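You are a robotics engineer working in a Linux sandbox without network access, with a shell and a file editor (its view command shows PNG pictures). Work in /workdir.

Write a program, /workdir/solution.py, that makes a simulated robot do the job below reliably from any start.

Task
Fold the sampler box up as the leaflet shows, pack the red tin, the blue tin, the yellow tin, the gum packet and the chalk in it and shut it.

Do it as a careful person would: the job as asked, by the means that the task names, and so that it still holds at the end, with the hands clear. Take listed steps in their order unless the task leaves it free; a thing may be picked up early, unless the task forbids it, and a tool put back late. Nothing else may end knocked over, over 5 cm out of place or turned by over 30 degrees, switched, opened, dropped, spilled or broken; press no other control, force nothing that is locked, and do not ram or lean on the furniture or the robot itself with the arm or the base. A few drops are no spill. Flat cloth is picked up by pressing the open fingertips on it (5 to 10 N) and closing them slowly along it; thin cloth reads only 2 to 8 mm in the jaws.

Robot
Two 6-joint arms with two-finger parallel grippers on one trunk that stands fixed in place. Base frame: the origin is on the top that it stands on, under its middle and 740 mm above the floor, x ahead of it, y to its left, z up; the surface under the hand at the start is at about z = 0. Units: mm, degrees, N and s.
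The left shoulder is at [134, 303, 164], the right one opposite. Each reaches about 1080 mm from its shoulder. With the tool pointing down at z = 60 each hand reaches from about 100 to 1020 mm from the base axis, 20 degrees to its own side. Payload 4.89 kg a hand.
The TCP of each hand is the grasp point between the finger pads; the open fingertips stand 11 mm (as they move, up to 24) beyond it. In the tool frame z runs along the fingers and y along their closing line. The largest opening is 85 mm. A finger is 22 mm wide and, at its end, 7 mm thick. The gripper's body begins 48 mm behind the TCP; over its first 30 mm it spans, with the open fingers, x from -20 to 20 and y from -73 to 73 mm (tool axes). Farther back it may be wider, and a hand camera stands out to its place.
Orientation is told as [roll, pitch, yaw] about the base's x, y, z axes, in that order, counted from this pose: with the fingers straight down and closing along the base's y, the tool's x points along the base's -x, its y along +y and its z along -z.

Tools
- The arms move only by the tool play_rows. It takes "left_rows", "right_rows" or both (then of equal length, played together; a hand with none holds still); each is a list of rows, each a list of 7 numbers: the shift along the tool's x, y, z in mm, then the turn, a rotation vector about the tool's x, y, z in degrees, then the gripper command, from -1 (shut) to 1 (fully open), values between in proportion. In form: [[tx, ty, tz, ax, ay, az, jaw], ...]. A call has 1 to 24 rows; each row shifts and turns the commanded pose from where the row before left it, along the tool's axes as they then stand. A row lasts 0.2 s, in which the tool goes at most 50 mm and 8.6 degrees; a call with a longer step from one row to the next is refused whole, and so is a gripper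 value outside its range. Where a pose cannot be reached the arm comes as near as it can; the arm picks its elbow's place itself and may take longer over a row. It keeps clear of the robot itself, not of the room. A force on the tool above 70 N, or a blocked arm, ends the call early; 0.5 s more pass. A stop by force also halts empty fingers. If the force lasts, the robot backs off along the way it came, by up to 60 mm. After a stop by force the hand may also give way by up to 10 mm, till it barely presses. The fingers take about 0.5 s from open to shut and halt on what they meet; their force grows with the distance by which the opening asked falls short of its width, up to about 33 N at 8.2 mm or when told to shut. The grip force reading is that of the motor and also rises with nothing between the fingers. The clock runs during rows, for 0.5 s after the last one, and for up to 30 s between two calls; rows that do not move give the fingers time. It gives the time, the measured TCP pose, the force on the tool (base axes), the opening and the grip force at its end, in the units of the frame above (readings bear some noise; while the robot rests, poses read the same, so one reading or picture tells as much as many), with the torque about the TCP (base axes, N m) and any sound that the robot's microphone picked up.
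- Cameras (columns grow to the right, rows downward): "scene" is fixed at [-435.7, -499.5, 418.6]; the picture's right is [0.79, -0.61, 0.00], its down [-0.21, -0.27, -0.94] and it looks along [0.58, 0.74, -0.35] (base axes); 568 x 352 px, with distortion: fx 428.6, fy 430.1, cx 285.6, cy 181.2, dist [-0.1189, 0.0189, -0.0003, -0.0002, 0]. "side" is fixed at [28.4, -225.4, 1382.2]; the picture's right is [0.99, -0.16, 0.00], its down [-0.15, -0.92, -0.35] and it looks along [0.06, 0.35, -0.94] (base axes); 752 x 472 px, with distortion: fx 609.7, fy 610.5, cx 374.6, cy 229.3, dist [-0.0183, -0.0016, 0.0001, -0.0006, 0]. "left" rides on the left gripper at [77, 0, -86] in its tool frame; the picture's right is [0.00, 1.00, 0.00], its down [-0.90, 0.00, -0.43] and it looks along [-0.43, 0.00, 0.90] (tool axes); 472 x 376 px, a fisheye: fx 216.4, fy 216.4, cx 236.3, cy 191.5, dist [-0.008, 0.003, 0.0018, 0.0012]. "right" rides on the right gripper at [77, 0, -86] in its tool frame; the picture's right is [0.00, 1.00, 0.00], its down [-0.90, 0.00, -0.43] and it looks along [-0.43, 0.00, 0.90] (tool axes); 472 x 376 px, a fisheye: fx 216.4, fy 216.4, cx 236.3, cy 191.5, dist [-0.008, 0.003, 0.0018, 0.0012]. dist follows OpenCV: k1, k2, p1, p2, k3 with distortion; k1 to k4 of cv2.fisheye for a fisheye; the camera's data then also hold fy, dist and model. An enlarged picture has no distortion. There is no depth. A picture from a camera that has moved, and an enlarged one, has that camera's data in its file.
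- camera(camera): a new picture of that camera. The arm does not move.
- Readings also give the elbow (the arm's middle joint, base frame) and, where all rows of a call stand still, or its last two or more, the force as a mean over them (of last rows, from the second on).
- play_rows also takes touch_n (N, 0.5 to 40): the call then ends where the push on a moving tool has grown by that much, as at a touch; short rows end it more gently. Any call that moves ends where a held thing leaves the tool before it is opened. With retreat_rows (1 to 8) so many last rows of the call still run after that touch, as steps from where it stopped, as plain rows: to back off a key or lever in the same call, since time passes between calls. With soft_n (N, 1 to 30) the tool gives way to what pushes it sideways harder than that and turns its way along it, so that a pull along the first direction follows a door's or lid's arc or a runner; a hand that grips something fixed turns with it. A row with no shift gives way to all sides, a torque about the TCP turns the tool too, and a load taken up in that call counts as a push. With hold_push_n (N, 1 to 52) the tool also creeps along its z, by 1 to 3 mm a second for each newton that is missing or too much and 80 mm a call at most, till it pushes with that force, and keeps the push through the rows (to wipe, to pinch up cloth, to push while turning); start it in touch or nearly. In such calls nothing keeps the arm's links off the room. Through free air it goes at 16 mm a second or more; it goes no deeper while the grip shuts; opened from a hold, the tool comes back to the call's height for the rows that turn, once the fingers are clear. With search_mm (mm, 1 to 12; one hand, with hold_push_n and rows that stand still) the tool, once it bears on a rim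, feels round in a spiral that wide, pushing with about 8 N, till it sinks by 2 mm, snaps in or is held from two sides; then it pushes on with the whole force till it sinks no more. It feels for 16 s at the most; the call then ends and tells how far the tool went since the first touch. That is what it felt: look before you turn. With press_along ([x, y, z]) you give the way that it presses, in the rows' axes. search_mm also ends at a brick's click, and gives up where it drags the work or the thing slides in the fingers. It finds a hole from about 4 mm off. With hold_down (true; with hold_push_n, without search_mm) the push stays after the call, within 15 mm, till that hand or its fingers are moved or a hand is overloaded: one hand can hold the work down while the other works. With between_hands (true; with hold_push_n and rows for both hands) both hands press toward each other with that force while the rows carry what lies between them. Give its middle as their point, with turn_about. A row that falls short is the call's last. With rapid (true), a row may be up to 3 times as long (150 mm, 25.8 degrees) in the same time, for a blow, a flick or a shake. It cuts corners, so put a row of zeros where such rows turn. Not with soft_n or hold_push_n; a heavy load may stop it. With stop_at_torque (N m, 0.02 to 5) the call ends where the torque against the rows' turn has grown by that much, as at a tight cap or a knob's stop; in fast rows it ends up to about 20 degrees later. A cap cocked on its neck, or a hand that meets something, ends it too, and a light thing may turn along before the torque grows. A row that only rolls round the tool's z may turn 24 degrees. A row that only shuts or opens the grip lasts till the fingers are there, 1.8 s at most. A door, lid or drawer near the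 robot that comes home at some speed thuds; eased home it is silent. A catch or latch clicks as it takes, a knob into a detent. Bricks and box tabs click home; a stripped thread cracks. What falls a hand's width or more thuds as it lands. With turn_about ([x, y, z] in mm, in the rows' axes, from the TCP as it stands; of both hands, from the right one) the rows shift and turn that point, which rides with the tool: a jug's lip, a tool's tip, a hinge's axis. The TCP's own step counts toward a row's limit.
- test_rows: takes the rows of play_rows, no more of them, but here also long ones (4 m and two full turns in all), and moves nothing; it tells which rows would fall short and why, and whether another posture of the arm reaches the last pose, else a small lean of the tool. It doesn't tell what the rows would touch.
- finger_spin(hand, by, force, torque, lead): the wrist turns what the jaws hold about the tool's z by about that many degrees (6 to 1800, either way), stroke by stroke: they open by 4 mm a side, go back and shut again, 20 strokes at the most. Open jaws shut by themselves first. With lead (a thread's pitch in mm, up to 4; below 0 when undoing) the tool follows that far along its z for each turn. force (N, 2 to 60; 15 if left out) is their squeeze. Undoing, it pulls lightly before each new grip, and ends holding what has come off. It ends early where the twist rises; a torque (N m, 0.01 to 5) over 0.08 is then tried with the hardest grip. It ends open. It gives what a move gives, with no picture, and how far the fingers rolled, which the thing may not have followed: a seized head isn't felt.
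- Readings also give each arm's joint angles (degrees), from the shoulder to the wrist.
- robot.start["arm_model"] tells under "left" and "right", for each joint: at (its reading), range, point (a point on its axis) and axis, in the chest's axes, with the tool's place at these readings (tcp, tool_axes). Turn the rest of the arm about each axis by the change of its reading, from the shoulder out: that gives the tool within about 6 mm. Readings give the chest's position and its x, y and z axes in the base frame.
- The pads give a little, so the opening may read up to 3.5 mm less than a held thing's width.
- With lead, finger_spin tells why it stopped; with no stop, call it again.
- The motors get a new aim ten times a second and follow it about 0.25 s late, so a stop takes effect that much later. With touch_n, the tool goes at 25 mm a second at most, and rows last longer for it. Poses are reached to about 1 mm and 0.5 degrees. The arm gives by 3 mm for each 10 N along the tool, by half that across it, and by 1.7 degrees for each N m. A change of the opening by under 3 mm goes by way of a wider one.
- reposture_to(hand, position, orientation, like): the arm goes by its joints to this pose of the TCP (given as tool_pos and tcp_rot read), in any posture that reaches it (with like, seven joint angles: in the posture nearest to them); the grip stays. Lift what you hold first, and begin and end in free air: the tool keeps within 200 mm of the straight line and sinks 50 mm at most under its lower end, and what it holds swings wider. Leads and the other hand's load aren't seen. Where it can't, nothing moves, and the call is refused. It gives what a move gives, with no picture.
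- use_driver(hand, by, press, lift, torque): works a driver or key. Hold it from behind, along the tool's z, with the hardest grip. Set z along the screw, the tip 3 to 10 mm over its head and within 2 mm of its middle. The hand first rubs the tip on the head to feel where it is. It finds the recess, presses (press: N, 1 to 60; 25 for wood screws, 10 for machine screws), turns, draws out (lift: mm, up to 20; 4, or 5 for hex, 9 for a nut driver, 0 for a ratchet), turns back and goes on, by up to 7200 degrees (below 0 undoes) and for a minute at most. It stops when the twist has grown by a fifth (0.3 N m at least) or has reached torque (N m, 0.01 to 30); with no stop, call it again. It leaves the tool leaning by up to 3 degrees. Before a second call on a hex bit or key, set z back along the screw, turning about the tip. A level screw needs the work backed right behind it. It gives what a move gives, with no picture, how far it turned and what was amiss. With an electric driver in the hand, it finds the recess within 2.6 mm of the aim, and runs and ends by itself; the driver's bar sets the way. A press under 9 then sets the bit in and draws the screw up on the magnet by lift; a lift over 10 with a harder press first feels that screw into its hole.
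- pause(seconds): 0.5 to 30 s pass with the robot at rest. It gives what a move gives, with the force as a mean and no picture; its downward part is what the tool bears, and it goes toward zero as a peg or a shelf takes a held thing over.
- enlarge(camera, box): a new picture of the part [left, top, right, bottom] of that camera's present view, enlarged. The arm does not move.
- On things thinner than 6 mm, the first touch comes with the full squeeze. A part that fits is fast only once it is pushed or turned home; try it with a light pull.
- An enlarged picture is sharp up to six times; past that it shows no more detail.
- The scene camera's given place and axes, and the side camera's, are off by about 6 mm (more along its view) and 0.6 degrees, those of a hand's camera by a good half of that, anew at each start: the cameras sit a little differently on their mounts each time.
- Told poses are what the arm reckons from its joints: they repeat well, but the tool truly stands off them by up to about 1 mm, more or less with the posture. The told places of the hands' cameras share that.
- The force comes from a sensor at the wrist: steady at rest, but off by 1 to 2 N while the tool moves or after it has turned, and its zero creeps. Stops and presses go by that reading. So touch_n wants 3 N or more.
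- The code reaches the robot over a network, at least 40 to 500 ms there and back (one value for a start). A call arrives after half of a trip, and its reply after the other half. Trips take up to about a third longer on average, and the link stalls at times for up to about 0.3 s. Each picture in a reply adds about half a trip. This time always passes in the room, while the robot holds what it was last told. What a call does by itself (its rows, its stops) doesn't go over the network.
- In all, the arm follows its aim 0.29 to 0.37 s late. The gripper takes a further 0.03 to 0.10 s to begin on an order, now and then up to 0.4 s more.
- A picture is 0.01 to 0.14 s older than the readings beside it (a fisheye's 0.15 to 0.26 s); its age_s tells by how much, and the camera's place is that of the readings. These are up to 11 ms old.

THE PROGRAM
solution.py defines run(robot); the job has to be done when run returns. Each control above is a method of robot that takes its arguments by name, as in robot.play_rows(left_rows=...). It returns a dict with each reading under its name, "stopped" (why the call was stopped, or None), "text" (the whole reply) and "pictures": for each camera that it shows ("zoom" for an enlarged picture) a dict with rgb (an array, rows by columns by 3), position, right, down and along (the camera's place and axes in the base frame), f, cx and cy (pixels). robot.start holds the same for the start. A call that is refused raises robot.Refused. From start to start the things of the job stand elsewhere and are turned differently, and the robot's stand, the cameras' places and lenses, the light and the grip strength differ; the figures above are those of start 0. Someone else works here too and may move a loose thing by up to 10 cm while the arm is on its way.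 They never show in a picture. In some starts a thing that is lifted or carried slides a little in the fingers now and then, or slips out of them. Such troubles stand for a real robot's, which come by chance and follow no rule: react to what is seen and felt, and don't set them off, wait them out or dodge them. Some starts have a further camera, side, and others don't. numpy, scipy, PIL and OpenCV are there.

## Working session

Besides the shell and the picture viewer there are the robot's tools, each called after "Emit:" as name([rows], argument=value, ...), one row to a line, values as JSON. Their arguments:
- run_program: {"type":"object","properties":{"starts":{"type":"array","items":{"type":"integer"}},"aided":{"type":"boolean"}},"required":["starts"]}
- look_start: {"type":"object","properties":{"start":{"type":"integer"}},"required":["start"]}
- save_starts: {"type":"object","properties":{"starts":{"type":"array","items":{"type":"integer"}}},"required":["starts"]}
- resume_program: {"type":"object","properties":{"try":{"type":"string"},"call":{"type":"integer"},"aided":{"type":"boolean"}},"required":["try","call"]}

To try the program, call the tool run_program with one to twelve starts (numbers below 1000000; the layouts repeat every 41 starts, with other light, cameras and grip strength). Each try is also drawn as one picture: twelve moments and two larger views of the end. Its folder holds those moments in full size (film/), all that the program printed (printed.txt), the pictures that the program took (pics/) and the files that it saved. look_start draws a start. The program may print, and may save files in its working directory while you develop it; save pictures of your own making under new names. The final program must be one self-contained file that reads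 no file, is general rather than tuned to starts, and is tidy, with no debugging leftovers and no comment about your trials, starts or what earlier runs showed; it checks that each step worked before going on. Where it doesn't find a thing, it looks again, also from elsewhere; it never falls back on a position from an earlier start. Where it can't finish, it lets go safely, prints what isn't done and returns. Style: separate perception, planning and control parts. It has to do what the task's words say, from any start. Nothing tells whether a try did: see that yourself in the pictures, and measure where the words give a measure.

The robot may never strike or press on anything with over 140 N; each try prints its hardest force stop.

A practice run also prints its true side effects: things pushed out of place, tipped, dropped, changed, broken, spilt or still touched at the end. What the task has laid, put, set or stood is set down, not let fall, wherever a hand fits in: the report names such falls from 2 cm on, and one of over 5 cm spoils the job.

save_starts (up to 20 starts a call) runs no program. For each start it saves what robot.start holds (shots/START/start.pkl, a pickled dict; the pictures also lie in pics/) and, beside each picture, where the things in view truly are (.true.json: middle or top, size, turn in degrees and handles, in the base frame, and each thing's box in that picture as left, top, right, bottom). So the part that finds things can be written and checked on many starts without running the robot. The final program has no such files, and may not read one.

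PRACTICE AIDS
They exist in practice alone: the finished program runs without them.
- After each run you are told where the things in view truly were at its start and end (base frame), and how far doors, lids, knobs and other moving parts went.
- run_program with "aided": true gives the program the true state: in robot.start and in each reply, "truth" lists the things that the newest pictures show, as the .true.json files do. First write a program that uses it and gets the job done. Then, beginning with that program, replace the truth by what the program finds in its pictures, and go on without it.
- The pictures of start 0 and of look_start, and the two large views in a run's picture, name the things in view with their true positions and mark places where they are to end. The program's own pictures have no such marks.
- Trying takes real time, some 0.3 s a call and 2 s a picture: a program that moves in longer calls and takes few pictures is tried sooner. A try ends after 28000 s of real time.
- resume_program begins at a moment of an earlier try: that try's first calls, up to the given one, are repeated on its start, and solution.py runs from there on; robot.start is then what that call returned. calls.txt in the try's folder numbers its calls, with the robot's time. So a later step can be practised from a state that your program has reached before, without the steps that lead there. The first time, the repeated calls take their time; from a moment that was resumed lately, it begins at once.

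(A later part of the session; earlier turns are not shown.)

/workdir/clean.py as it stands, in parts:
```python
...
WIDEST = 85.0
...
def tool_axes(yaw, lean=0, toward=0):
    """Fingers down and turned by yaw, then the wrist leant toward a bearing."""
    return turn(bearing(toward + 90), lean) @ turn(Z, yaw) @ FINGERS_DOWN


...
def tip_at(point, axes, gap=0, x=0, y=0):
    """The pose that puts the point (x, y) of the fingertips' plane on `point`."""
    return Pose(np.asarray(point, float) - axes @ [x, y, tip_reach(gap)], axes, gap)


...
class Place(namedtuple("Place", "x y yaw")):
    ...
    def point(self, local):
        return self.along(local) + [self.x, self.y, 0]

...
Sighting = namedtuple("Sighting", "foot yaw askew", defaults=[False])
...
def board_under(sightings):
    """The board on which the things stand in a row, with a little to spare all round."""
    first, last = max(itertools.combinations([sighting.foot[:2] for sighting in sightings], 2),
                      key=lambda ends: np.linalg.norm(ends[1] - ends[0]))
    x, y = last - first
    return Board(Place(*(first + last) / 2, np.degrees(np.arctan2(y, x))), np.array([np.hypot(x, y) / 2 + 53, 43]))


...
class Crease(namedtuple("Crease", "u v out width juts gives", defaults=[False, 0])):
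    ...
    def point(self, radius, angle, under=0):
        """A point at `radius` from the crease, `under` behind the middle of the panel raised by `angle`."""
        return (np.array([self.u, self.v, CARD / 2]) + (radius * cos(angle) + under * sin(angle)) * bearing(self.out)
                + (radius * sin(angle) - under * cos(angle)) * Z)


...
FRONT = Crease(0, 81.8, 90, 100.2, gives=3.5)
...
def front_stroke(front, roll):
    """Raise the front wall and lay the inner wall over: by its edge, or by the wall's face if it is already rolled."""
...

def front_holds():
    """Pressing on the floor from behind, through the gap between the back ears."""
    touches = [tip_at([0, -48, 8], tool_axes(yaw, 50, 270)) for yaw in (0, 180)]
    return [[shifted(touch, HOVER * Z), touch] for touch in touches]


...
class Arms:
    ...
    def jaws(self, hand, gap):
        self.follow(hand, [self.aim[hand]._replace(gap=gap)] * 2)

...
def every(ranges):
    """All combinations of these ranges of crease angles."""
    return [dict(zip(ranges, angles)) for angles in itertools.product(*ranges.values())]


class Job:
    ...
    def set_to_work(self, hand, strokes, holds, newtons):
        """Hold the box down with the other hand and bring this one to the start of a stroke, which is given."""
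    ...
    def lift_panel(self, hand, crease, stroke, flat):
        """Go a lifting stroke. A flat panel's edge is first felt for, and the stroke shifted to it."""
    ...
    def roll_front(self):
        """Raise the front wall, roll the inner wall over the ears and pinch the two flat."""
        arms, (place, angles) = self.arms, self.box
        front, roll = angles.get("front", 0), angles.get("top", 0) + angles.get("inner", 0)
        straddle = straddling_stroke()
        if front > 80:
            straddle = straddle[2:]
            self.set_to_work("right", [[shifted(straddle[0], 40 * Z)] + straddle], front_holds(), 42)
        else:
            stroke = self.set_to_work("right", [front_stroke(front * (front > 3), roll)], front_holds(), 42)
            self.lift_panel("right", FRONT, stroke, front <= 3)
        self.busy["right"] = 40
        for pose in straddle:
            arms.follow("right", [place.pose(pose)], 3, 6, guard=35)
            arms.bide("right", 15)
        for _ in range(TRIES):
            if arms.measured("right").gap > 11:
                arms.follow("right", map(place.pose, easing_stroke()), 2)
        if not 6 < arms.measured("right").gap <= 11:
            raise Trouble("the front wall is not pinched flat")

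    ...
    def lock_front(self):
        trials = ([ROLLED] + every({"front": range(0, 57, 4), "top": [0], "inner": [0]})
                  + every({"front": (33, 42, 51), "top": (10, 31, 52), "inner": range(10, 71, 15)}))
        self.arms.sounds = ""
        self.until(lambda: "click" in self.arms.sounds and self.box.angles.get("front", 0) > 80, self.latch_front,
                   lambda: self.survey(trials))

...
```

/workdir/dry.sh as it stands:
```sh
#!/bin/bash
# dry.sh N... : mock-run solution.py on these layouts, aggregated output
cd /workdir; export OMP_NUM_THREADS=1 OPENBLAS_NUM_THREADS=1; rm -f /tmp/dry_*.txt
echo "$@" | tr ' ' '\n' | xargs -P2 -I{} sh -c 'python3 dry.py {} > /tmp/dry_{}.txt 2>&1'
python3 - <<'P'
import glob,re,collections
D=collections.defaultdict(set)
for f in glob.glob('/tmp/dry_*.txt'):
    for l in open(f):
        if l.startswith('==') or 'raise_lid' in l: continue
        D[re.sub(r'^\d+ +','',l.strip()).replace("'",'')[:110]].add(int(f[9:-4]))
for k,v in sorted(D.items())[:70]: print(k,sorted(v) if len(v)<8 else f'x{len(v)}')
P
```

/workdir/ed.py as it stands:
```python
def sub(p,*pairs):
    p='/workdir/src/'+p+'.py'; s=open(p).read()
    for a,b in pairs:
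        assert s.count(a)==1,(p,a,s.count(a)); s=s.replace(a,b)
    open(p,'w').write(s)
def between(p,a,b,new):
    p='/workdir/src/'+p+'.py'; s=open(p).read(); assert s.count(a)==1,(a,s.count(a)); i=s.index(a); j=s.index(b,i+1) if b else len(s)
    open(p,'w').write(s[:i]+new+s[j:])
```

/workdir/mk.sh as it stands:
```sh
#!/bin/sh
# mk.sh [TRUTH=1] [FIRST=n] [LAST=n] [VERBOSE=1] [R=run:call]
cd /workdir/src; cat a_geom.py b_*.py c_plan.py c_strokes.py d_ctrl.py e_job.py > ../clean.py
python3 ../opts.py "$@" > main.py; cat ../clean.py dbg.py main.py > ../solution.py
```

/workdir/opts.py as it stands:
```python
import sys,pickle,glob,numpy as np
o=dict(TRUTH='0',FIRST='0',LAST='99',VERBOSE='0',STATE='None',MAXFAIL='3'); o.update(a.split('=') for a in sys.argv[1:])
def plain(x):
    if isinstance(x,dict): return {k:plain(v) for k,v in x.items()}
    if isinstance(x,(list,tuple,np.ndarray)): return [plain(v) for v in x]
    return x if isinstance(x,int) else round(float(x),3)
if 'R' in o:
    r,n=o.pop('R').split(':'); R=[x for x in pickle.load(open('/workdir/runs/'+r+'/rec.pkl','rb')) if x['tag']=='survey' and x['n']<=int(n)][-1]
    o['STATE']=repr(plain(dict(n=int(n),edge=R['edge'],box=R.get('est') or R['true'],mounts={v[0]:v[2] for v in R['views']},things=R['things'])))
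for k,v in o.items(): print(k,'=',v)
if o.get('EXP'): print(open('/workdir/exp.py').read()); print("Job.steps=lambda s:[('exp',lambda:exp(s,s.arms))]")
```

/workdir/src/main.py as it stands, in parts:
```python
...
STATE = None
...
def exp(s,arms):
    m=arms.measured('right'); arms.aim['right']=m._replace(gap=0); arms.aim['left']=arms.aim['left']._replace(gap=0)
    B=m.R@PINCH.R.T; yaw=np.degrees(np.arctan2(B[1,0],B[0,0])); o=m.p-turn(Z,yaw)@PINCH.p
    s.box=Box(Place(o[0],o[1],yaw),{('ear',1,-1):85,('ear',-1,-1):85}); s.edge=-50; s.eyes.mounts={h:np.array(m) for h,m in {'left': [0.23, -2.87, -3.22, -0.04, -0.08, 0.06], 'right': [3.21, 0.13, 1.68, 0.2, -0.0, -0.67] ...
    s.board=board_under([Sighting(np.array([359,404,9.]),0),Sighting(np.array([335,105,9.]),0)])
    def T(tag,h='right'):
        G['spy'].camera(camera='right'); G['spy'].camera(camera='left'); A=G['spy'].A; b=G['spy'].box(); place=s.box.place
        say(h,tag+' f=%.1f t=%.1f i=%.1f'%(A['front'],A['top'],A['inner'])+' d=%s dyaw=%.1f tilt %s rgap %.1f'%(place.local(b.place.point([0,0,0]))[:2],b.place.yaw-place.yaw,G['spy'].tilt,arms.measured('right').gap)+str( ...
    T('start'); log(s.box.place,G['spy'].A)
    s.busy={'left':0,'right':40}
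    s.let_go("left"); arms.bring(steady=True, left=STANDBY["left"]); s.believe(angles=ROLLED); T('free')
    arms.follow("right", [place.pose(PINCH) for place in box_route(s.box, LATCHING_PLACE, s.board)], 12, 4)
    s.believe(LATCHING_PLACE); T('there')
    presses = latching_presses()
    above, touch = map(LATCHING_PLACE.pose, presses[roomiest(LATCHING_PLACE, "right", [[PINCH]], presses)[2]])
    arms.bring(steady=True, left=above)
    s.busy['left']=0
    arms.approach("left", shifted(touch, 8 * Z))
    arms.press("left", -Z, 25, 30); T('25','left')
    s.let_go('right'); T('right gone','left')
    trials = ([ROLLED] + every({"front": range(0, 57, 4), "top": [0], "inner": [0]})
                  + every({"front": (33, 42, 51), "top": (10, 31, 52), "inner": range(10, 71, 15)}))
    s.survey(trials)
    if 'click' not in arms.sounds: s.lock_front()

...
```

```bash
cd /workdir; d=$(ls -d runs/* | tail -1); echo $d; cut -c1-230 $d/log.txt | tail -n +5
```

```text
runs/065_start130
10    there f=90.5 t=59.6 i=119.8 d=[1.8 0.2] dyaw=-0.3 tilt 1 rgap 9.2[] r tip [45.3 78.1 10.7] err [ 0.4 -0.7 -0. ] F [-0.6 -0.9 -0.2] gap 9.2
19    press l 25 went 17.0 F [-4.9  0.6 23.7] True
21    25 f=90.5 t=61.0 i=118.6 d=[1.6 0.6] dyaw=-0.7 tilt 1 rgap 9.2[] l tip [-51.9  74.   54.4] err [-0.   1.   6.4] F [ 0.9 -4.8 23.7] gap 0.0
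26    right gone f=87.9 t=76.6 i=73.4 d=[1.6 0.6] dyaw=-0.5 tilt 0 rgap 40.0[] l tip [-52.   75.   53.3] err [-0.1  1.8  5.3] F [ 0.5  0.1 17.8] gap 0.0
34 S [  93.9  163.8 -108.4] e++=84 inner=70 front=52 top=43 e--=85 e+-=84 s+=83 e-+=84 s-=84 | err [-0.2  0.1 -0. ] top:9 inner:-14 e++:6 e-+:6 3s
34    route room 38 at [  75.   165.  -104.9] x 48 85.0
54 S [ 53.6 193.7 -93.8] front=42 | err [ 0.2 -0.   0.2] top:11 inner:-15 e++:5 e-+:5 1s
54    route room 36 at [ 50.  190.  -93.9] x 48 50.0
72 S [ 48.  186.9 -96.3]  | err [-0.4  0.3  0.4] top:11 inner:-15 e++:5 e-+:5 1s
83    press l 42 went 16.9 F [ 4.5  8.1 41.3] True
100    bide 18N 4s
101    bide 15N 0s
102    bide 13N 0s
103    bide 14N 0s
104    bide 13N 0s
104 PRINT Trying again: the front wall is not pinched flat
114 S [  45.6  175.4 -106. ] front=13 | err [ 3.4 -0.6  0.3] front:9 top:12 inner:-14 e++:8 e-+:6 15s
114    route room 39 at [ 48 188 -96] x 48 50.0
114    room right 14
133 S [ 44.  187.4 -95.9]  | err [ 0.2 -0.2  0.1] top:11 inner:-13 e++:7 e-+:6 1s
146    press l 42 went 17.0 F [ 1.6  8.2 41.3] True
163    bide 18N 2s
164    bide 14N 0s
165    bide 12N 0s
166    bide 14N 0s
167    bide 14N 0s
167 PRINT Trying again: the front wall is not pinched flat
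177 S [  41.   176.  -106.3]  | err [ 0.7 -0.4  0.1] front:7 top:-7 inner:4 e++:6 e-+:6 14s
177    route room 39 at [ 48 188 -96] x 45.0 48
177    room right 7
197 S [ 47.5 186.3 -96.1]  | err [-0.  0. -0.] top:-7 inner:5 e++:6 e-+:6 1s
209    press l 42 went 16.9 F [ 5.   8.5 42.1] True
228    bide 17N 4s
230    bide 16N 2s
231    bide 12N 0s
232    bide 14N 0s
233    bide 13N 0s
233 PRINT Trying again: the front wall is not pinched flat
243 S [  44.4  174.5 -106. ]  | err [ 3.6 -0.9  0.2] front:10 top:12 inner:-15 e++:7 e-+:6 13s
243    route room 39 at [ 48 188 -96] x 48 50.0
243    room right 12
263 S [ 43.4 186.4 -96. ]  | err [0.6 0.  0.4] top:11 inner:-13 e++:6 e-+:6 1s
276    press l 42 went 16.0 F [ 4.   7.1 37.5] True
294    bide 16N 2s
295    bide 14N 0s
299 PRINT Trying again: the front wall is not pinched flat
299 dz 0.1 0.5 -0.3 -0.0
299 END t=1300 real 589
```

```bash
cd /workdir; export OMP_NUM_THREADS=1; cat > t.py <<'E'
exec(open('ed.py').read())
sub('c_strokes',('''def front_holds():''','''def scooping_stroke(front):
    """Raise a front wall whose inner wall is rolled right over, with the lower finger of the open, slanting jaws."""
    points = [FRONT.point(40, angle, 1.5) for angle in np.linspace(max(front - 5, 10), 88, 12)]
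    course = [(point, WIDEST) for point in [points[0] + [0, 22, 70], points[0] + 22 * Y] + points] + [(points[-1], 48)]
    return [tip_at(point, tool_axes(180, 22, 90), gap, y=-gap / 2) for point, gap in course]


def front_holds():'''))
sub('e_job',('''        else:
            stroke = self.set_to_work("right", [front_stroke(''','''        elif roll > 92:
            straddle = straddle[4:]
            self.lift_panel("right", FRONT, self.set_to_work("right", [scooping_stroke(front)], front_holds(), 42), False)
        else:
            stroke = self.set_to_work("right", [front_stroke('''),
('''every({"front": (33, 42, 51), "top"''','''every({"front": range(15, 52, 9), "top"'''))
E
python3 t.py; cp exp.py exp_latch.py; cat > exp.py <<'E'
def exp(s,arms):
    s.board=board_under([Sighting(np.array([359,404,9.]),0),Sighting(np.array([335,105,9.]),0)]); s.lock_front()
STATE['things']={'red tin':([359,404,9.],0),'chalk':([335,105,9.],0)}
E
./mk.sh EXP=1 VERBOSE=1 R=065_start130:72 MAXFAIL=1; sed -n 441,445p runs/065_start130/calls.txt
```

```text
441 835.2 s pause
442 835.5 s camera
443 835.9 s camera
444 839.3 s play_rows
445 842.6 s play_rows
```

Emit:
resume_program(try="065_start130", call=443, aided=true)

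```text
start 130: the program ran to its end; ended at 952 s after 63 calls; force stops 0; side effects: none; picture: runs/066_start130/film.png
truly, at the start (base frame, mm): sampler box middle [146.0, 199.0, 2.0], turned 174.0 degrees; tin middle [359.0, 404.0, 18.0], turned -110.0 degrees; sampler box inside top [146.0, 197.0, 3.0], turned 174.0 degrees; tin middle [354.0, 334.0, 18.0], turned -95.0 degrees; tin middle [348.0, 264.0, 18.0], turned -80.0 degrees; gum packet middle [342.0, 187.0, 18.0], turned -95.0 degrees; chalk middle [335.0, 105.0, 18.0], turned -95.0 degrees; leaflet middle [601.0, 241.0, 133.0], turned -97.0 degrees; tube socket middle [409.0, -230.0, 21.0], turned -90.0 degrees; sampler box left back ear middle [240.0, 83.0, 2.0], turned to 0.0 degrees (shut 90.0, open 0.0); sampler box left lid wing middle [219.0, -19.0, 2.0], turned to 0.0 degrees (shut 90.0, open 0.0); yoke middle [334.0, -222.0, 16.0], turned -90.0 degrees; order board middle [347.0, 254.0, 7.0], turned -95.0 degrees; sampler box left side middle [251.0, 188.0, 2.0], turned to 0.0 degrees (shut 90.0, open 0.0); sampler box left front ear middle [262.0, 294.0, 2.0], turned to -0.0 degrees (shut 90.0, open 0.0); empty paint tube middle [239.0, -198.0, 45.0], turned -90.0 degrees
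truly, at the end (base frame, mm): sampler box middle [97.0, 164.0, 2.0], turned 72.0 degrees; tin middle [359.0, 404.0, 18.0], turned -110.0 degrees; sampler box inside top [95.0, 165.0, 3.0], turned 72.0 degrees; tin middle [354.0, 334.0, 18.0], turned -95.0 degrees; tin middle [348.0, 264.0, 18.0], turned -80.0 degrees; gum packet middle [342.0, 187.0, 18.0], turned -95.0 degrees; chalk middle [335.0, 105.0, 18.0], turned -95.0 degrees; sampler box wall top middle [171.0, 139.0, 50.0], turned to 90.8 degrees (shut 90.0, open 0.0); sampler box right front ear middle [188.0, 189.0, 26.0], turned to 89.6 degrees (shut 90.0, open 0.0); sampler box inner wall middle [168.0, 141.0, 26.0], turned to 88.3 degrees (shut 90.0, open 0.0); sampler box front wall middle [174.0, 138.0, 26.0], turned to 89.4 degrees (shut 90.0, open 0.0); sampler box right side middle [123.0, 242.0, 26.0], turned to 89.4 degrees (shut 90.0, open 0.0); sampler box lid middle [-99.0, 229.0, 1.0], turned to -0.7 degrees (shut 90.0, open 0.0); sampler box lid flap middle [-190.0, 260.0, 1.0], turned to -0.0 degrees (shut 90.0, open 0.0); sampler box left side middle [71.0, 87.0, 26.0], turned to 89.4 degrees (shut 90.0, open 0.0); sampler box left lid wing middle [-132.0, 140.0, 1.0], turned to 0.1 degrees (shut 90.0, open 0.0)
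truly, parts that move: sampler box left back ear turns from 90 (shut) to 0 (open) degrees: 0 at the start, 0 to 84.4 on the way, 84.2 at the end; sampler box left lid wing turns from 90 (shut) to 0 (open) degrees: 0 at the start, 0 to 0.1 on the way, 0.1 at the end; sampler box left side turns from 90 (shut) to 0 (open) degrees: 0 at the start, 0 to 91.4 on the way, 89.4 at the end; sampler box left front ear turns from 90 (shut) to 0 (open) degrees: -0 at the start, -0 to 90 on the way, 89.6 at the end; sampler box back wall turns from 90 (shut) to 0 (open) degrees: -0 at the start, -1.3 to 0.6 on the way, 0.4 at the end; sampler box inner wall turns from 90 (shut) to 0 (open) degrees: 121 at the start, 67.3 to 121 on the way, 88.3 at the end; sampler box front wall turns from 90 (shut) to 0 (open) degrees: 90.6 at the start, 40.3 to 90.6 on the way, 89.4 at the end; sampler box wall top turns from 90 (shut) to 0 (open) degrees: 58.4 at the start, 36.1 to 92.1 on the way, 90.8 at the end
```

```bash
cd /workdir; d=$(ls -d runs/* | tail -1); echo $d; cut -c1-230 $d/log.txt
```

```text
runs/066_start130
85    press l 42 went 17.0 F [ 4.6  9.6 40.6] True
104    route room 42 at [  75.   165.  -104.5] x 55.0 95
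117    press l 25 went 18.4 F [-3.6  2.9 25.1] True
119   !! None click, click [-6.6  2.9 30.7]
120    press l 38 went 5.0 F [-7.  -0.3 34.3] True
122    press l 45 went 2.6 F [-2.8 -0.6 39.5] True
135 S [  96.9  163.9 -108.4] e+-=84 e--=85 front=89 top=91 inner=88 s+=89 s-=89 e++=90 e-+=90 | err [-1.3  0.2 -0.2]  7s
135 PRINT The box is folded, packed and shut.
135 dz 0.2
135 END t=951 real 148
```

```bash
cd /workdir; export OMP_NUM_THREADS=1; cat > t.py <<'E'
exec(open('ed.py').read())
sub('e_job',('''            self.lift_panel("right", FRONT, self.set_to_work("right", [scooping_stroke(front)], front_holds(), 42), False)
''','''            stroke = self.set_to_work("right", [scooping_stroke(front)], front_holds(), 42)
            self.lift_panel("right", FRONT, stroke, False)
'''))
E
python3 t.py; ./mk.sh MAXFAIL=8; awk 'length>120{print FNR}' clean.py; ./dry.sh 1 21; cp solution.py v067.py
```

```text
PRINT The box is folded, packed and shut. [1, 21]
room left 14 [1, 21]
room right 16 [1]
```

Emit:
run_program(starts=[165,167,170,177,178,182,184,185,187,191,193,195], aided=true)

```text
start 165: the program ran to its end; ended at 1503 s after 758 calls; force stops 0; side effects: none; picture: runs/067_start165/film.png
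truly, at the start (base frame, mm): sampler box middle [95.0, 220.0, 2.0], turned -172.0 degrees; tin middle [295.0, 159.0, 18.0], turned 81.0 degrees; sampler box inside top [95.0, 218.0, 3.0], turned -172.0 degrees; tin middle [288.0, 228.0, 18.0], turned 96.0 degrees; tin middle [280.0, 298.0, 18.0], turned 111.0 degrees; gum packet middle [272.0, 375.0, 18.0], turned 96.0 degrees; chalk middle [263.0, 457.0, 18.0], turned 96.0 degrees; painting t-shirt middle [88.0, 674.0, 38.0], its own corners (two of the hem, then the upper outer ends) [[80.0, 754.0, 6.0], [91.0, 682.0, 5.0], [-10.0, 625.0, 5.0], [164.0, 729.0, 5.0]], the middle of its top edge [64.0, 586.0, 12.0], 20% lying open; leaflet middle [489.0, 220.0, 133.0], turned -95.0 degrees; basket middle [79.0, 678.0, 35.0], turned 180.0 degrees; tube socket middle [359.0, -230.0, 21.0], turned -90.0 degrees; sampler box left lid wing middle [219.0, 26.0, 2.0], turned to 0.0 degrees (shut 90.0, open 0.0); yoke middle [284.0, -222.0, 16.0], turned -90.0 degrees; sampler box left back ear middle [214.0, 130.0, 2.0], turned to 0.0 degrees (shut 90.0, open 0.0); empty paint tube middle [189.0, -198.0, 45.0], turned -90.0 degrees; sampler box lid flap middle [138.0, -79.0, 2.0], turned to 0.0 degrees (shut 90.0, open 0.0)
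truly, at the end (base frame, mm): sampler box middle [106.0, 210.0, 2.0], turned 172.0 degrees; tin middle [148.0, 168.0, 12.0], turned 163.0 degrees; sampler box inside top [106.0, 209.0, 3.0], turned 172.0 degrees; tin middle [99.0, 176.0, 12.0], turned 179.0 degrees; tin middle [51.0, 182.0, 12.0], turned -167.0 degrees; gum packet middle [144.0, 227.0, 12.0], turned 173.0 degrees; sampler box lid middle [105.0, 206.0, 46.0], turned to 92.2 degrees (shut 90.0, open 0.0); sampler box left lid wing middle [183.0, 197.0, 27.0], turned to 87.8 degrees (shut 90.0, open 0.0); sampler box left side middle [187.0, 198.0, 26.0], turned to 89.5 degrees (shut 90.0, open 0.0); sampler box left back ear middle [149.0, 125.0, 26.0], turned to 90.0 degrees (shut 90.0, open 0.0); sampler box wall top middle [117.0, 288.0, 50.0], turned to 90.8 degrees (shut 90.0, open 0.0); sampler box back wall middle [94.0, 130.0, 26.0], turned to 90.5 degrees (shut 90.0, open 0.0); sampler box left front ear middle [169.0, 280.0, 26.0], turned to 89.6 degrees (shut 90.0, open 0.0); sampler box lid flap middle [116.0, 278.0, 23.0], turned to 98.3 degrees (shut 90.0, open 0.0); sampler box inner wall middle [117.0, 284.0, 26.0], turned to 88.3 degrees (shut 90.0, open 0.0); sampler box front wall middle [118.0, 291.0, 26.0], turned to 89.4 degrees (shut 90.0, open 0.0)
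truly, parts that move: sampler box left lid wing turns from 90 (shut) to 0 (open) degrees: 0 at the start, 0 to 96.3 on the way, 87.8 at the end; sampler box left back ear turns from 90 (shut) to 0 (open) degrees: 0 at the start, -11.9 to 142.6 on the way, 90 at the end; sampler box lid flap turns from 90 (shut) to 0 (open) degrees: 0 at the start, 0 to 167.1 on the way, 98.3 at the end; sampler box left side turns from 90 (shut) to 0 (open) degrees: 0 at the start, 0 to 140.2 on the way, 89.5 at the end; sampler box back wall turns from 90 (shut) to 0 (open) degrees: -0 at the start, -1.3 to 90.5 on the way, 90.5 at the end; sampler box lid turns from 90 (shut) to 0 (open) degrees: 0 at the start, -1.5 to 92.2 on the way, 92.2 at the end; sampler box left front ear turns from 90 (shut) to 0 (open) degrees: -0 at the start, -11.9 to 146.5 on the way, 89.6 at the end; sampler box right back ear turns from 90 (shut) to 0 (open) degrees: 0 at the start, -15.9 to 144.4 on the way, 86.9 at the end

start 167: the program ran to its end; ended at 1328 s after 762 calls; force stops 0; side effects: none; picture: runs/067_start167/film.png
truly, at the start (base frame, mm): sampler box middle [65.0, 239.0, 2.0], turned 145.0 degrees; tin middle [338.0, -76.0, 18.0], turned 75.0 degrees; sampler box inside top [64.0, 238.0, 3.0], turned 145.0 degrees; tin middle [338.0, -6.0, 18.0], turned 90.0 degrees; tin middle [339.0, 64.0, 18.0], turned 105.0 degrees; gum packet middle [339.0, 141.0, 18.0], turned 90.0 degrees; chalk middle [340.0, 224.0, 18.0], turned 90.0 degrees; order board middle [339.0, 74.0, 7.0], turned 90.0 degrees; leaflet middle [551.0, 263.0, 133.0], turned -95.0 degrees; tube socket middle [359.0, -230.0, 21.0], turned -90.0 degrees; yoke middle [284.0, -222.0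, 16.0], turned -90.0 degrees; empty paint tube middle [189.0, -198.0, 45.0], turned -90.0 degrees; painting t-shirt middle [88.0, 674.0, 38.0], its own corners (two of the hem, then the upper outer ends) [[80.0, 754.0, 6.0], [91.0, 682.0, 5.0], [-10.0, 625.0, 5.0], [164.0, 729.0, 5.0]], the middle of its top edge [64.0, 586.0, 12.0], 20% lying open
truly, at the end (base frame, mm): sampler box middle [104.0, 209.0, 2.0], turned 171.0 degrees; tin middle [146.0, 166.0, 12.0], turned 156.0 degrees; sampler box inside top [104.0, 207.0, 3.0], turned 171.0 degrees; tin middle [97.0, 173.0, 12.0], turned 171.0 degrees; tin middle [48.0, 182.0, 12.0], turned -175.0 degrees; gum packet middle [142.0, 226.0, 12.0], turned 173.0 degrees; chalk middle [73.0, 236.0, 12.0], turned 171.0 degrees; sampler box lid middle [104.0, 204.0, 47.0], turned to 91.5 degrees (shut 90.0, open 0.0); sampler box left lid wing middle [181.0, 195.0, 28.0], turned to 87.7 degrees (shut 90.0, open 0.0); sampler box left side middle [185.0, 197.0, 26.0], turned to 89.4 degrees (shut 90.0, open 0.0); sampler box left back ear middle [147.0, 123.0, 26.0], turned to 90.0 degrees (shut 90.0, open 0.0); sampler box wall top middle [116.0, 287.0, 50.0], turned to 90.8 degrees (shut 90.0, open 0.0); sampler box back wall middle [92.0, 128.0, 26.0], turned to 90.5 degrees (shut 90.0, open 0.0); sampler box left front ear middle [168.0, 279.0, 26.0], turned to 89.6 degrees (shut 90.0, open 0.0); sampler box lid flap middle [115.0, 276.0, 25.0], turned to 98.3 degrees (shut 90.0, open 0.0); sampler box inner wall middle [116.0, 283.0, 26.0], turned to 88.4 degrees (shut 90.0, open 0.0)
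truly, parts that move: sampler box back wall turns from 90 (shut) to 0 (open) degrees: -0 at the start, -1.2 to 90.5 on the way, 90.5 at the end; sampler box lid turns from 90 (shut) to 0 (open) degrees: -0 at the start, -1.3 to 91.5 on the way, 91.5 at the end; sampler box right back ear turns from 90 (shut) to 0 (open) degrees: 0 at the start, -16 to 144.7 on the way, 90 at the end; sampler box right lid wing turns from 90 (shut) to 0 (open) degrees: 0 at the start, 0 to 96.8 on the way, 87.7 at the end; sampler box left back ear turns from 90 (shut) to 0 (open) degrees: 0 at the start, -14.1 to 142 on the way, 90 at the end; sampler box left lid wing turns from 90 (shut) to 0 (open) degrees: 0 at the start, 0 to 96.9 on the way, 87.7 at the end; sampler box right side turns from 90 (shut) to 0 (open) degrees: 0 at the start, 0 to 141.9 on the way, 89.4 at the end; sampler box lid flap turns from 90 (shut) to 0 (open) degrees: 0 at the start, 0 to 167.6 on the way, 98.3 at the end

start 170: the program ran to its end; ended at 1309 s after 779 calls; force stops 0; side effects: none; picture: runs/067_start170/film.png
truly, at the start (base frame, mm): sampler box middle [90.0, 243.0, 2.0], turned -173.0 degrees; tin middle [281.0, 30.0, 18.0], turned 76.0 degrees; sampler box inside top [90.0, 241.0, 3.0], turned -173.0 degrees; tin middle [279.0, 100.0, 18.0], turned 91.0 degrees; tin middle [278.0, 170.0, 18.0], turned 106.0 degrees; gum packet middle [276.0, 247.0, 18.0], turned 91.0 degrees; chalk middle [274.0, 330.0, 18.0], turned 91.0 degrees; leaflet middle [519.0, 209.0, 133.0], turned -83.0 degrees; order board middle [277.0, 180.0, 7.0], turned 91.0 degrees; sampler box left lid wing middle [210.0, 46.0, 2.0], turned to 0.0 degrees (shut 90.0, open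 0.0); tube socket middle [359.0, -230.0, 21.0], turned -90.0 degrees; sampler box left back ear middle [207.0, 151.0, 2.0], turned to 0.0 degrees (shut 90.0, open 0.0); yoke middle [284.0, -222.0, 16.0], turned -90.0 degrees; sampler box left front ear middle [182.0, 362.0, 2.0], turned to -0.0 degrees (shut 90.0, open 0.0); empty paint tube middle [189.0, -198.0, 45.0], turned -90.0 degrees; sampler box left side middle [195.0, 255.0, 2.0], turned to 0.0 degrees (shut 90.0, open 0.0)
truly, at the end (base frame, mm): sampler box middle [104.0, 208.0, 2.0], turned 171.0 degrees; tin middle [144.0, 167.0, 12.0], turned 158.0 degrees; sampler box inside top [104.0, 207.0, 3.0], turned 171.0 degrees; tin middle [99.0, 173.0, 12.0], turned 173.0 degrees; tin middle [49.0, 182.0, 12.0], turned -173.0 degrees; gum packet middle [140.0, 226.0, 12.0], turned 171.0 degrees; chalk middle [74.0, 237.0, 12.0], turned 171.0 degrees; sampler box lid middle [103.0, 204.0, 47.0], turned to 91.4 degrees (shut 90.0, open 0.0); sampler box left lid wing middle [180.0, 194.0, 28.0], turned to 87.7 degrees (shut 90.0, open 0.0); sampler box left side middle [185.0, 195.0, 26.0], turned to 89.4 degrees (shut 90.0, open 0.0); sampler box left back ear middle [146.0, 122.0, 26.0], turned to 90.0 degrees (shut 90.0, open 0.0); sampler box wall top middle [116.0, 286.0, 49.0], turned to 91.2 degrees (shut 90.0, open 0.0); sampler box back wall middle [91.0, 128.0, 26.0], turned to 90.5 degrees (shut 90.0, open 0.0); sampler box lid flap middle [115.0, 275.0, 25.0], turned to 99.7 degrees (shut 90.0, open 0.0); sampler box inner wall middle [116.0, 282.0, 26.0], turned to 88.0 degrees (shut 90.0, open 0.0); sampler box front wall middle [117.0, 289.0, 26.0], turned to 89.4 degrees (shut 90.0, open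 0.0)
truly, parts that move: sampler box left lid wing turns from 90 (shut) to 0 (open) degrees: 0 at the start, 0 to 99.1 on the way, 87.7 at the end; sampler box left back ear turns from 90 (shut) to 0 (open) degrees: 0 at the start, -12.6 to 143.3 on the way, 90 at the end; sampler box left front ear turns from 90 (shut) to 0 (open) degrees: -0 at the start, -12.6 to 146.4 on the way, 89.6 at the end; sampler box left side turns from 90 (shut) to 0 (open) degrees: 0 at the start, 0 to 140.6 on the way, 89.4 at the end; sampler box right side turns from 90 (shut) to 0 (open) degrees: 0 at the start, 0 to 141.1 on the way, 89.5 at the end; sampler box right back ear turns from 90 (shut) to 0 (open) degrees: 0 at the start, -13.6 to 144.7 on the way, 86.9 at the end; sampler box right front ear turns from 90 (shut) to 0 (open) degrees: -0 at the start, -13.7 to 143.5 on the way, 89.6 at the end; sampler box right lid wing turns from 90 (shut) to 0 (open) degrees: 0 at the start, 0 to 94.6 on the way, 87.3 at the end

start 177: the program ran to its end; ended at 1559 s after 740 calls; force stops 0; side effects: none; picture: runs/067_start177/film.png
truly, at the start (base frame, mm): sampler box middle [95.0, 183.0, 2.0], turned -178.0 degrees; tin middle [276.0, 62.0, 18.0], turned 72.0 degrees; sampler box inside top [95.0, 181.0, 3.0], turned -178.0 degrees; tin middle [280.0, 132.0, 18.0], turned 87.0 degrees; tin middle [284.0, 202.0, 18.0], turned 102.0 degrees; gum packet middle [288.0, 279.0, 18.0], turned 87.0 degrees; chalk middle [292.0, 362.0, 18.0], turned 87.0 degrees; leaflet middle [534.0, 256.0, 133.0], turned -103.0 degrees; tube socket middle [359.0, -230.0, 21.0], turned -90.0 degrees; order board middle [284.0, 212.0, 7.0], turned 87.0 degrees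; sampler box left back ear middle [204.0, 81.0, 2.0], turned to 0.0 degrees (shut 90.0, open 0.0); sampler box left lid wing middle [197.0, -23.0, 2.0], turned to 0.0 degrees (shut 90.0, open 0.0); yoke middle [284.0, -222.0, 16.0], turned -90.0 degrees; empty paint tube middle [189.0, -198.0, 45.0], turned -90.0 degrees; sampler box left side middle [200.0, 187.0, 2.0], turned to 0.0 degrees (shut 90.0, open 0.0)
truly, at the end (base frame, mm): sampler box middle [105.0, 209.0, 2.0], turned 171.0 degrees; tin middle [147.0, 168.0, 12.0], turned 152.0 degrees; sampler box inside top [105.0, 208.0, 3.0], turned 171.0 degrees; tin middle [101.0, 175.0, 12.0], turned 168.0 degrees; tin middle [50.0, 183.0, 12.0], turned -177.0 degrees; gum packet middle [141.0, 228.0, 12.0], turned 171.0 degrees; chalk middle [74.0, 238.0, 12.0], turned 170.0 degrees; sampler box lid middle [104.0, 205.0, 47.0], turned to 91.5 degrees (shut 90.0, open 0.0); sampler box left lid wing middle [181.0, 195.0, 28.0], turned to 87.7 degrees (shut 90.0, open 0.0); sampler box left side middle [186.0, 196.0, 26.0], turned to 89.4 degrees (shut 90.0, open 0.0); sampler box left back ear middle [147.0, 123.0, 26.0], turned to 90.0 degrees (shut 90.0, open 0.0); sampler box wall top middle [118.0, 287.0, 50.0], turned to 90.5 degrees (shut 90.0, open 0.0); sampler box back wall middle [92.0, 129.0, 26.0], turned to 90.5 degrees (shut 90.0, open 0.0); sampler box left front ear middle [170.0, 278.0, 26.0], turned to 89.6 degrees (shut 90.0, open 0.0); sampler box lid flap middle [116.0, 277.0, 25.0], turned to 98.6 degrees (shut 90.0, open 0.0); sampler box inner wall middle [117.0, 283.0, 26.0], turned to 88.6 degrees (shut 90.0, open 0.0)
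truly, parts that move: sampler box left back ear turns from 90 (shut) to 0 (open) degrees: 0 at the start, -12 to 143.7 on the way, 90 at the end; sampler box left lid wing turns from 90 (shut) to 0 (open) degrees: 0 at the start, 0 to 98.1 on the way, 87.7 at the end; sampler box left side turns from 90 (shut) to 0 (open) degrees: 0 at the start, 0 to 140.3 on the way, 89.4 at the end; sampler box right side turns from 90 (shut) to 0 (open) degrees: 0 at the start, 0 to 142.7 on the way, 89.4 at the end; sampler box right front ear turns from 90 (shut) to 0 (open) degrees: -0 at the start, -18.3 to 144.5 on the way, 89.6 at the end; sampler box right back ear turns from 90 (shut) to 0 (open) degrees: 0 at the start, -18.2 to 145.1 on the way, 87.2 at the end; sampler box front wall turns from 90 (shut) to 0 (open) degrees: -0 at the start, -0 to 90.7 on the way, 89.4 at the end; sampler box wall top turns from 90 (shut) to 0 (open) degrees: -0 at the start, -0 to 97.8 on the way, 90.5 at the end

start 178: the program ran to its end; ended at 1339 s after 762 calls; force stops 0; side effects: none; picture: runs/067_start178/film.png
truly, at the start (base frame, mm): sampler box middle [53.0, 256.0, 2.0], turned -178.0 degrees; tin middle [295.0, 20.0, 18.0], turned 80.0 degrees; sampler box inside top [53.0, 255.0, 3.0], turned -178.0 degrees; tin middle [289.0, 90.0, 18.0], turned 95.0 degrees; tin middle [282.0, 160.0, 18.0], turned 110.0 degrees; gum packet middle [275.0, 236.0, 18.0], turned 95.0 degrees; chalk middle [267.0, 319.0, 18.0], turned 95.0 degrees; leaflet middle [529.0, 224.0, 133.0], turned -103.0 degrees; order board middle [281.0, 170.0, 7.0], turned 95.0 degrees; painting t-shirt middle [88.0, 674.0, 38.0], its own corners (two of the hem,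 then the upper outer ends) [[80.0, 754.0, 6.0], [91.0, 682.0, 5.0], [-10.0, 625.0, 5.0], [164.0, 729.0, 5.0]], the middle of its top edge [64.0, 586.0, 12.0], 20% lying open; basket middle [79.0, 678.0, 35.0], turned 180.0 degrees; sampler box left back ear middle [162.0, 155.0, 2.0], turned to 0.0 degrees (shut 90.0, open 0.0); sampler box left lid wing middle [156.0, 51.0, 2.0], turned to 0.0 degrees (shut 90.0, open 0.0); tube socket middle [359.0, -230.0, 21.0], turned -90.0 degrees; yoke middle [284.0, -222.0, 16.0], turned -90.0 degrees; sampler box left side middle [158.0, 260.0, 2.0], turned to 0.0 degrees (shut 90.0, open 0.0)
truly, at the end (base frame, mm): sampler box middle [105.0, 210.0, 2.0], turned 172.0 degrees; tin middle [146.0, 170.0, 12.0], turned 163.0 degrees; sampler box inside top [105.0, 209.0, 3.0], turned 172.0 degrees; tin middle [100.0, 176.0, 12.0], turned 178.0 degrees; tin middle [50.0, 182.0, 12.0], turned -168.0 degrees; gum packet middle [143.0, 228.0, 12.0], turned 174.0 degrees; chalk middle [75.0, 239.0, 12.0], turned 172.0 degrees; sampler box lid middle [104.0, 206.0, 46.0], turned to 92.1 degrees (shut 90.0, open 0.0); sampler box left lid wing middle [182.0, 197.0, 27.0], turned to 87.8 degrees (shut 90.0, open 0.0); sampler box left side middle [186.0, 199.0, 26.0], turned to 89.5 degrees (shut 90.0, open 0.0); sampler box left back ear middle [148.0, 125.0, 26.0], turned to 90.0 degrees (shut 90.0, open 0.0); sampler box wall top middle [116.0, 288.0, 49.0], turned to 91.8 degrees (shut 90.0, open 0.0); sampler box back wall middle [93.0, 130.0, 26.0], turned to 90.5 degrees (shut 90.0, open 0.0); sampler box left front ear middle [168.0, 281.0, 26.0], turned to 89.6 degrees (shut 90.0, open 0.0); sampler box lid flap middle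 [115.0, 278.0, 23.0], turned to 97.4 degrees (shut 90.0, open 0.0); sampler box inner wall middle [116.0, 284.0, 26.0], turned to 87.3 degrees (shut 90.0, open 0.0)
truly, parts that move: sampler box left back ear turns from 90 (shut) to 0 (open) degrees: 0 at the start, -14 to 143.6 on the way, 90 at the end; sampler box left lid wing turns from 90 (shut) to 0 (open) degrees: 0 at the start, 0 to 96 on the way, 87.8 at the end; sampler box left side turns from 90 (shut) to 0 (open) degrees: 0 at the start, 0 to 141.3 on the way, 89.5 at the end; sampler box back wall turns from 90 (shut) to 0 (open) degrees: -0 at the start, -1 to 90.5 on the way, 90.5 at the end; sampler box lid turns from 90 (shut) to 0 (open) degrees: 0 at the start, -1.5 to 92.1 on the way, 92.1 at the end; sampler box lid flap turns from 90 (shut) to 0 (open) degrees: 0 at the start, 0 to 166.1 on the way, 97.4 at the end; sampler box right lid wing turns from 90 (shut) to 0 (open) degrees: 0 at the start, 0 to 97.4 on the way, 87.3 at the end; sampler box right side turns from 90 (shut) to 0 (open) degrees: 0 at the start, 0 to 142.2 on the way, 89.5 at the end

start 182: the program ran to its end; ended at 1266 s after 759 calls; force stops 0; side effects: none; picture: runs/067_start182/film.png
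truly, at the start (base frame, mm): sampler box middle [58.0, 196.0, 2.0], turned -172.0 degrees; tin middle [280.0, 439.0, 18.0], turned -95.0 degrees; sampler box inside top [58.0, 194.0, 3.0], turned -172.0 degrees; tin middle [293.0, 370.0, 18.0], turned -80.0 degrees; tin middle [305.0, 301.0, 18.0], turned -65.0 degrees; gum packet middle [319.0, 225.0, 18.0], turned -80.0 degrees; chalk middle [334.0, 143.0, 18.0], turned -80.0 degrees; painting t-shirt middle [88.0, 674.0, 38.0], its own corners (two of the hem, then the upper outer ends) [[80.0, 754.0, 6.0], [91.0, 682.0, 5.0], [-10.0, 625.0, 5.0], [164.0, 729.0, 5.0]], the middle of its top edge [64.0, 586.0, 12.0], 20% lying open; basket middle [79.0, 678.0, 35.0], turned 180.0 degrees; leaflet middle [535.0, 250.0, 133.0], turned -99.0 degrees; tube socket middle [359.0, -230.0, 21.0], turned -90.0 degrees; sampler box left lid wing middle [181.0, 2.0, 2.0], turned to 0.0 degrees (shut 90.0, open 0.0); yoke middle [284.0, -222.0, 16.0], turned -90.0 degrees; sampler box left back ear middle [177.0, 107.0, 2.0], turned to 0.0 degrees (shut 90.0, open 0.0); order board middle [307.0, 291.0, 7.0], turned -80.0 degrees; empty paint tube middle [189.0, -198.0, 45.0], turned -90.0 degrees
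truly, at the end (base frame, mm): sampler box middle [103.0, 209.0, 2.0], turned 171.0 degrees; tin middle [50.0, 181.0, 12.0], turned -14.0 degrees; sampler box inside top [103.0, 207.0, 3.0], turned 171.0 degrees; tin middle [96.0, 175.0, 12.0], turned 1.0 degrees; tin middle [143.0, 168.0, 12.0], turned 16.0 degrees; gum packet middle [72.0, 238.0, 12.0], turned -9.0 degrees; chalk middle [142.0, 227.0, 12.0], turned -9.0 degrees; sampler box lid middle [102.0, 204.0, 46.0], turned to 92.1 degrees (shut 90.0, open 0.0); sampler box left lid wing middle [179.0, 194.0, 28.0], turned to 87.7 degrees (shut 90.0, open 0.0); sampler box left side middle [184.0, 196.0, 26.0], turned to 89.4 degrees (shut 90.0, open 0.0); sampler box left back ear middle [144.0, 123.0, 26.0], turned to 90.0 degrees (shut 90.0, open 0.0); sampler box wall top middle [115.0, 286.0, 50.0], turned to 91.1 degrees (shut 90.0, open 0.0); sampler box back wall middle [90.0, 129.0, 26.0], turned to 90.5 degrees (shut 90.0, open 0.0); sampler box left front ear middle [167.0, 278.0, 26.0], turned to 89.6 degrees (shut 90.0, open 0.0); sampler box lid flap middle [114.0, 275.0, 24.0], turned to 100.0 degrees (shut 90.0, open 0.0); sampler box inner wall middle [115.0, 283.0, 26.0], turned to 88.0 degrees (shut 90.0, open 0.0)
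truly, parts that move: sampler box left lid wing turns from 90 (shut) to 0 (open) degrees: 0 at the start, 0 to 96.9 on the way, 87.7 at the end; sampler box left back ear turns from 90 (shut) to 0 (open) degrees: 0 at the start, -14 to 143.9 on the way, 90 at the end; sampler box left side turns from 90 (shut) to 0 (open) degrees: 0 at the start, 0 to 141.3 on the way, 89.4 at the end; sampler box back wall turns from 90 (shut) to 0 (open) degrees: -0 at the start, -0.9 to 90.5 on the way, 90.5 at the end; sampler box left front ear turns from 90 (shut) to 0 (open) degrees: -0 at the start, -14.1 to 147.6 on the way, 89.6 at the end; sampler box lid turns from 90 (shut) to 0 (open) degrees: 0 at the start, -1.4 to 92.1 on the way, 92.1 at the end; sampler box front wall turns from 90 (shut) to 0 (open) degrees: -0 at the start, -0 to 90.6 on the way, 89.4 at the end; sampler box right front ear turns from 90 (shut) to 0 (open) degrees: -0 at the start, -17.7 to 144.2 on the way, 89.6 at the end

start 184: the program ran to its end; ended at 1390 s after 747 calls; force stops 0; side effects: none; picture: runs/067_start184/film.png
truly, at the start (base frame, mm): sampler box middle [70.0, 245.0, 2.0], turned 155.0 degrees; tin middle [330.0, 376.0, 18.0], turned -111.0 degrees; sampler box inside top [70.0, 243.0, 3.0], turned 155.0 degrees; tin middle [323.0, 307.0, 18.0], turned -96.0 degrees; tin middle [315.0, 237.0, 18.0], turned -81.0 degrees; gum packet middle [306.0, 161.0, 18.0], turned -96.0 degrees; chalk middle [297.0, 78.0, 18.0], turned -96.0 degrees; leaflet middle [525.0, 221.0, 133.0], turned -83.0 degrees; order board middle [314.0, 227.0, 7.0], turned -96.0 degrees; tube socket middle [359.0, -230.0, 21.0], turned -90.0 degrees; sampler box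 left front ear middle [212.0, 297.0, 2.0], turned to -0.0 degrees (shut 90.0, open 0.0); yoke middle [284.0, -222.0, 16.0], turned -90.0 degrees; sampler box inner wall middle [139.0, 390.0, 2.0], turned to 0.0 degrees (shut 90.0, open 0.0); sampler box wall top middle [127.0, 365.0, 2.0], turned to -0.0 degrees (shut 90.0, open 0.0)
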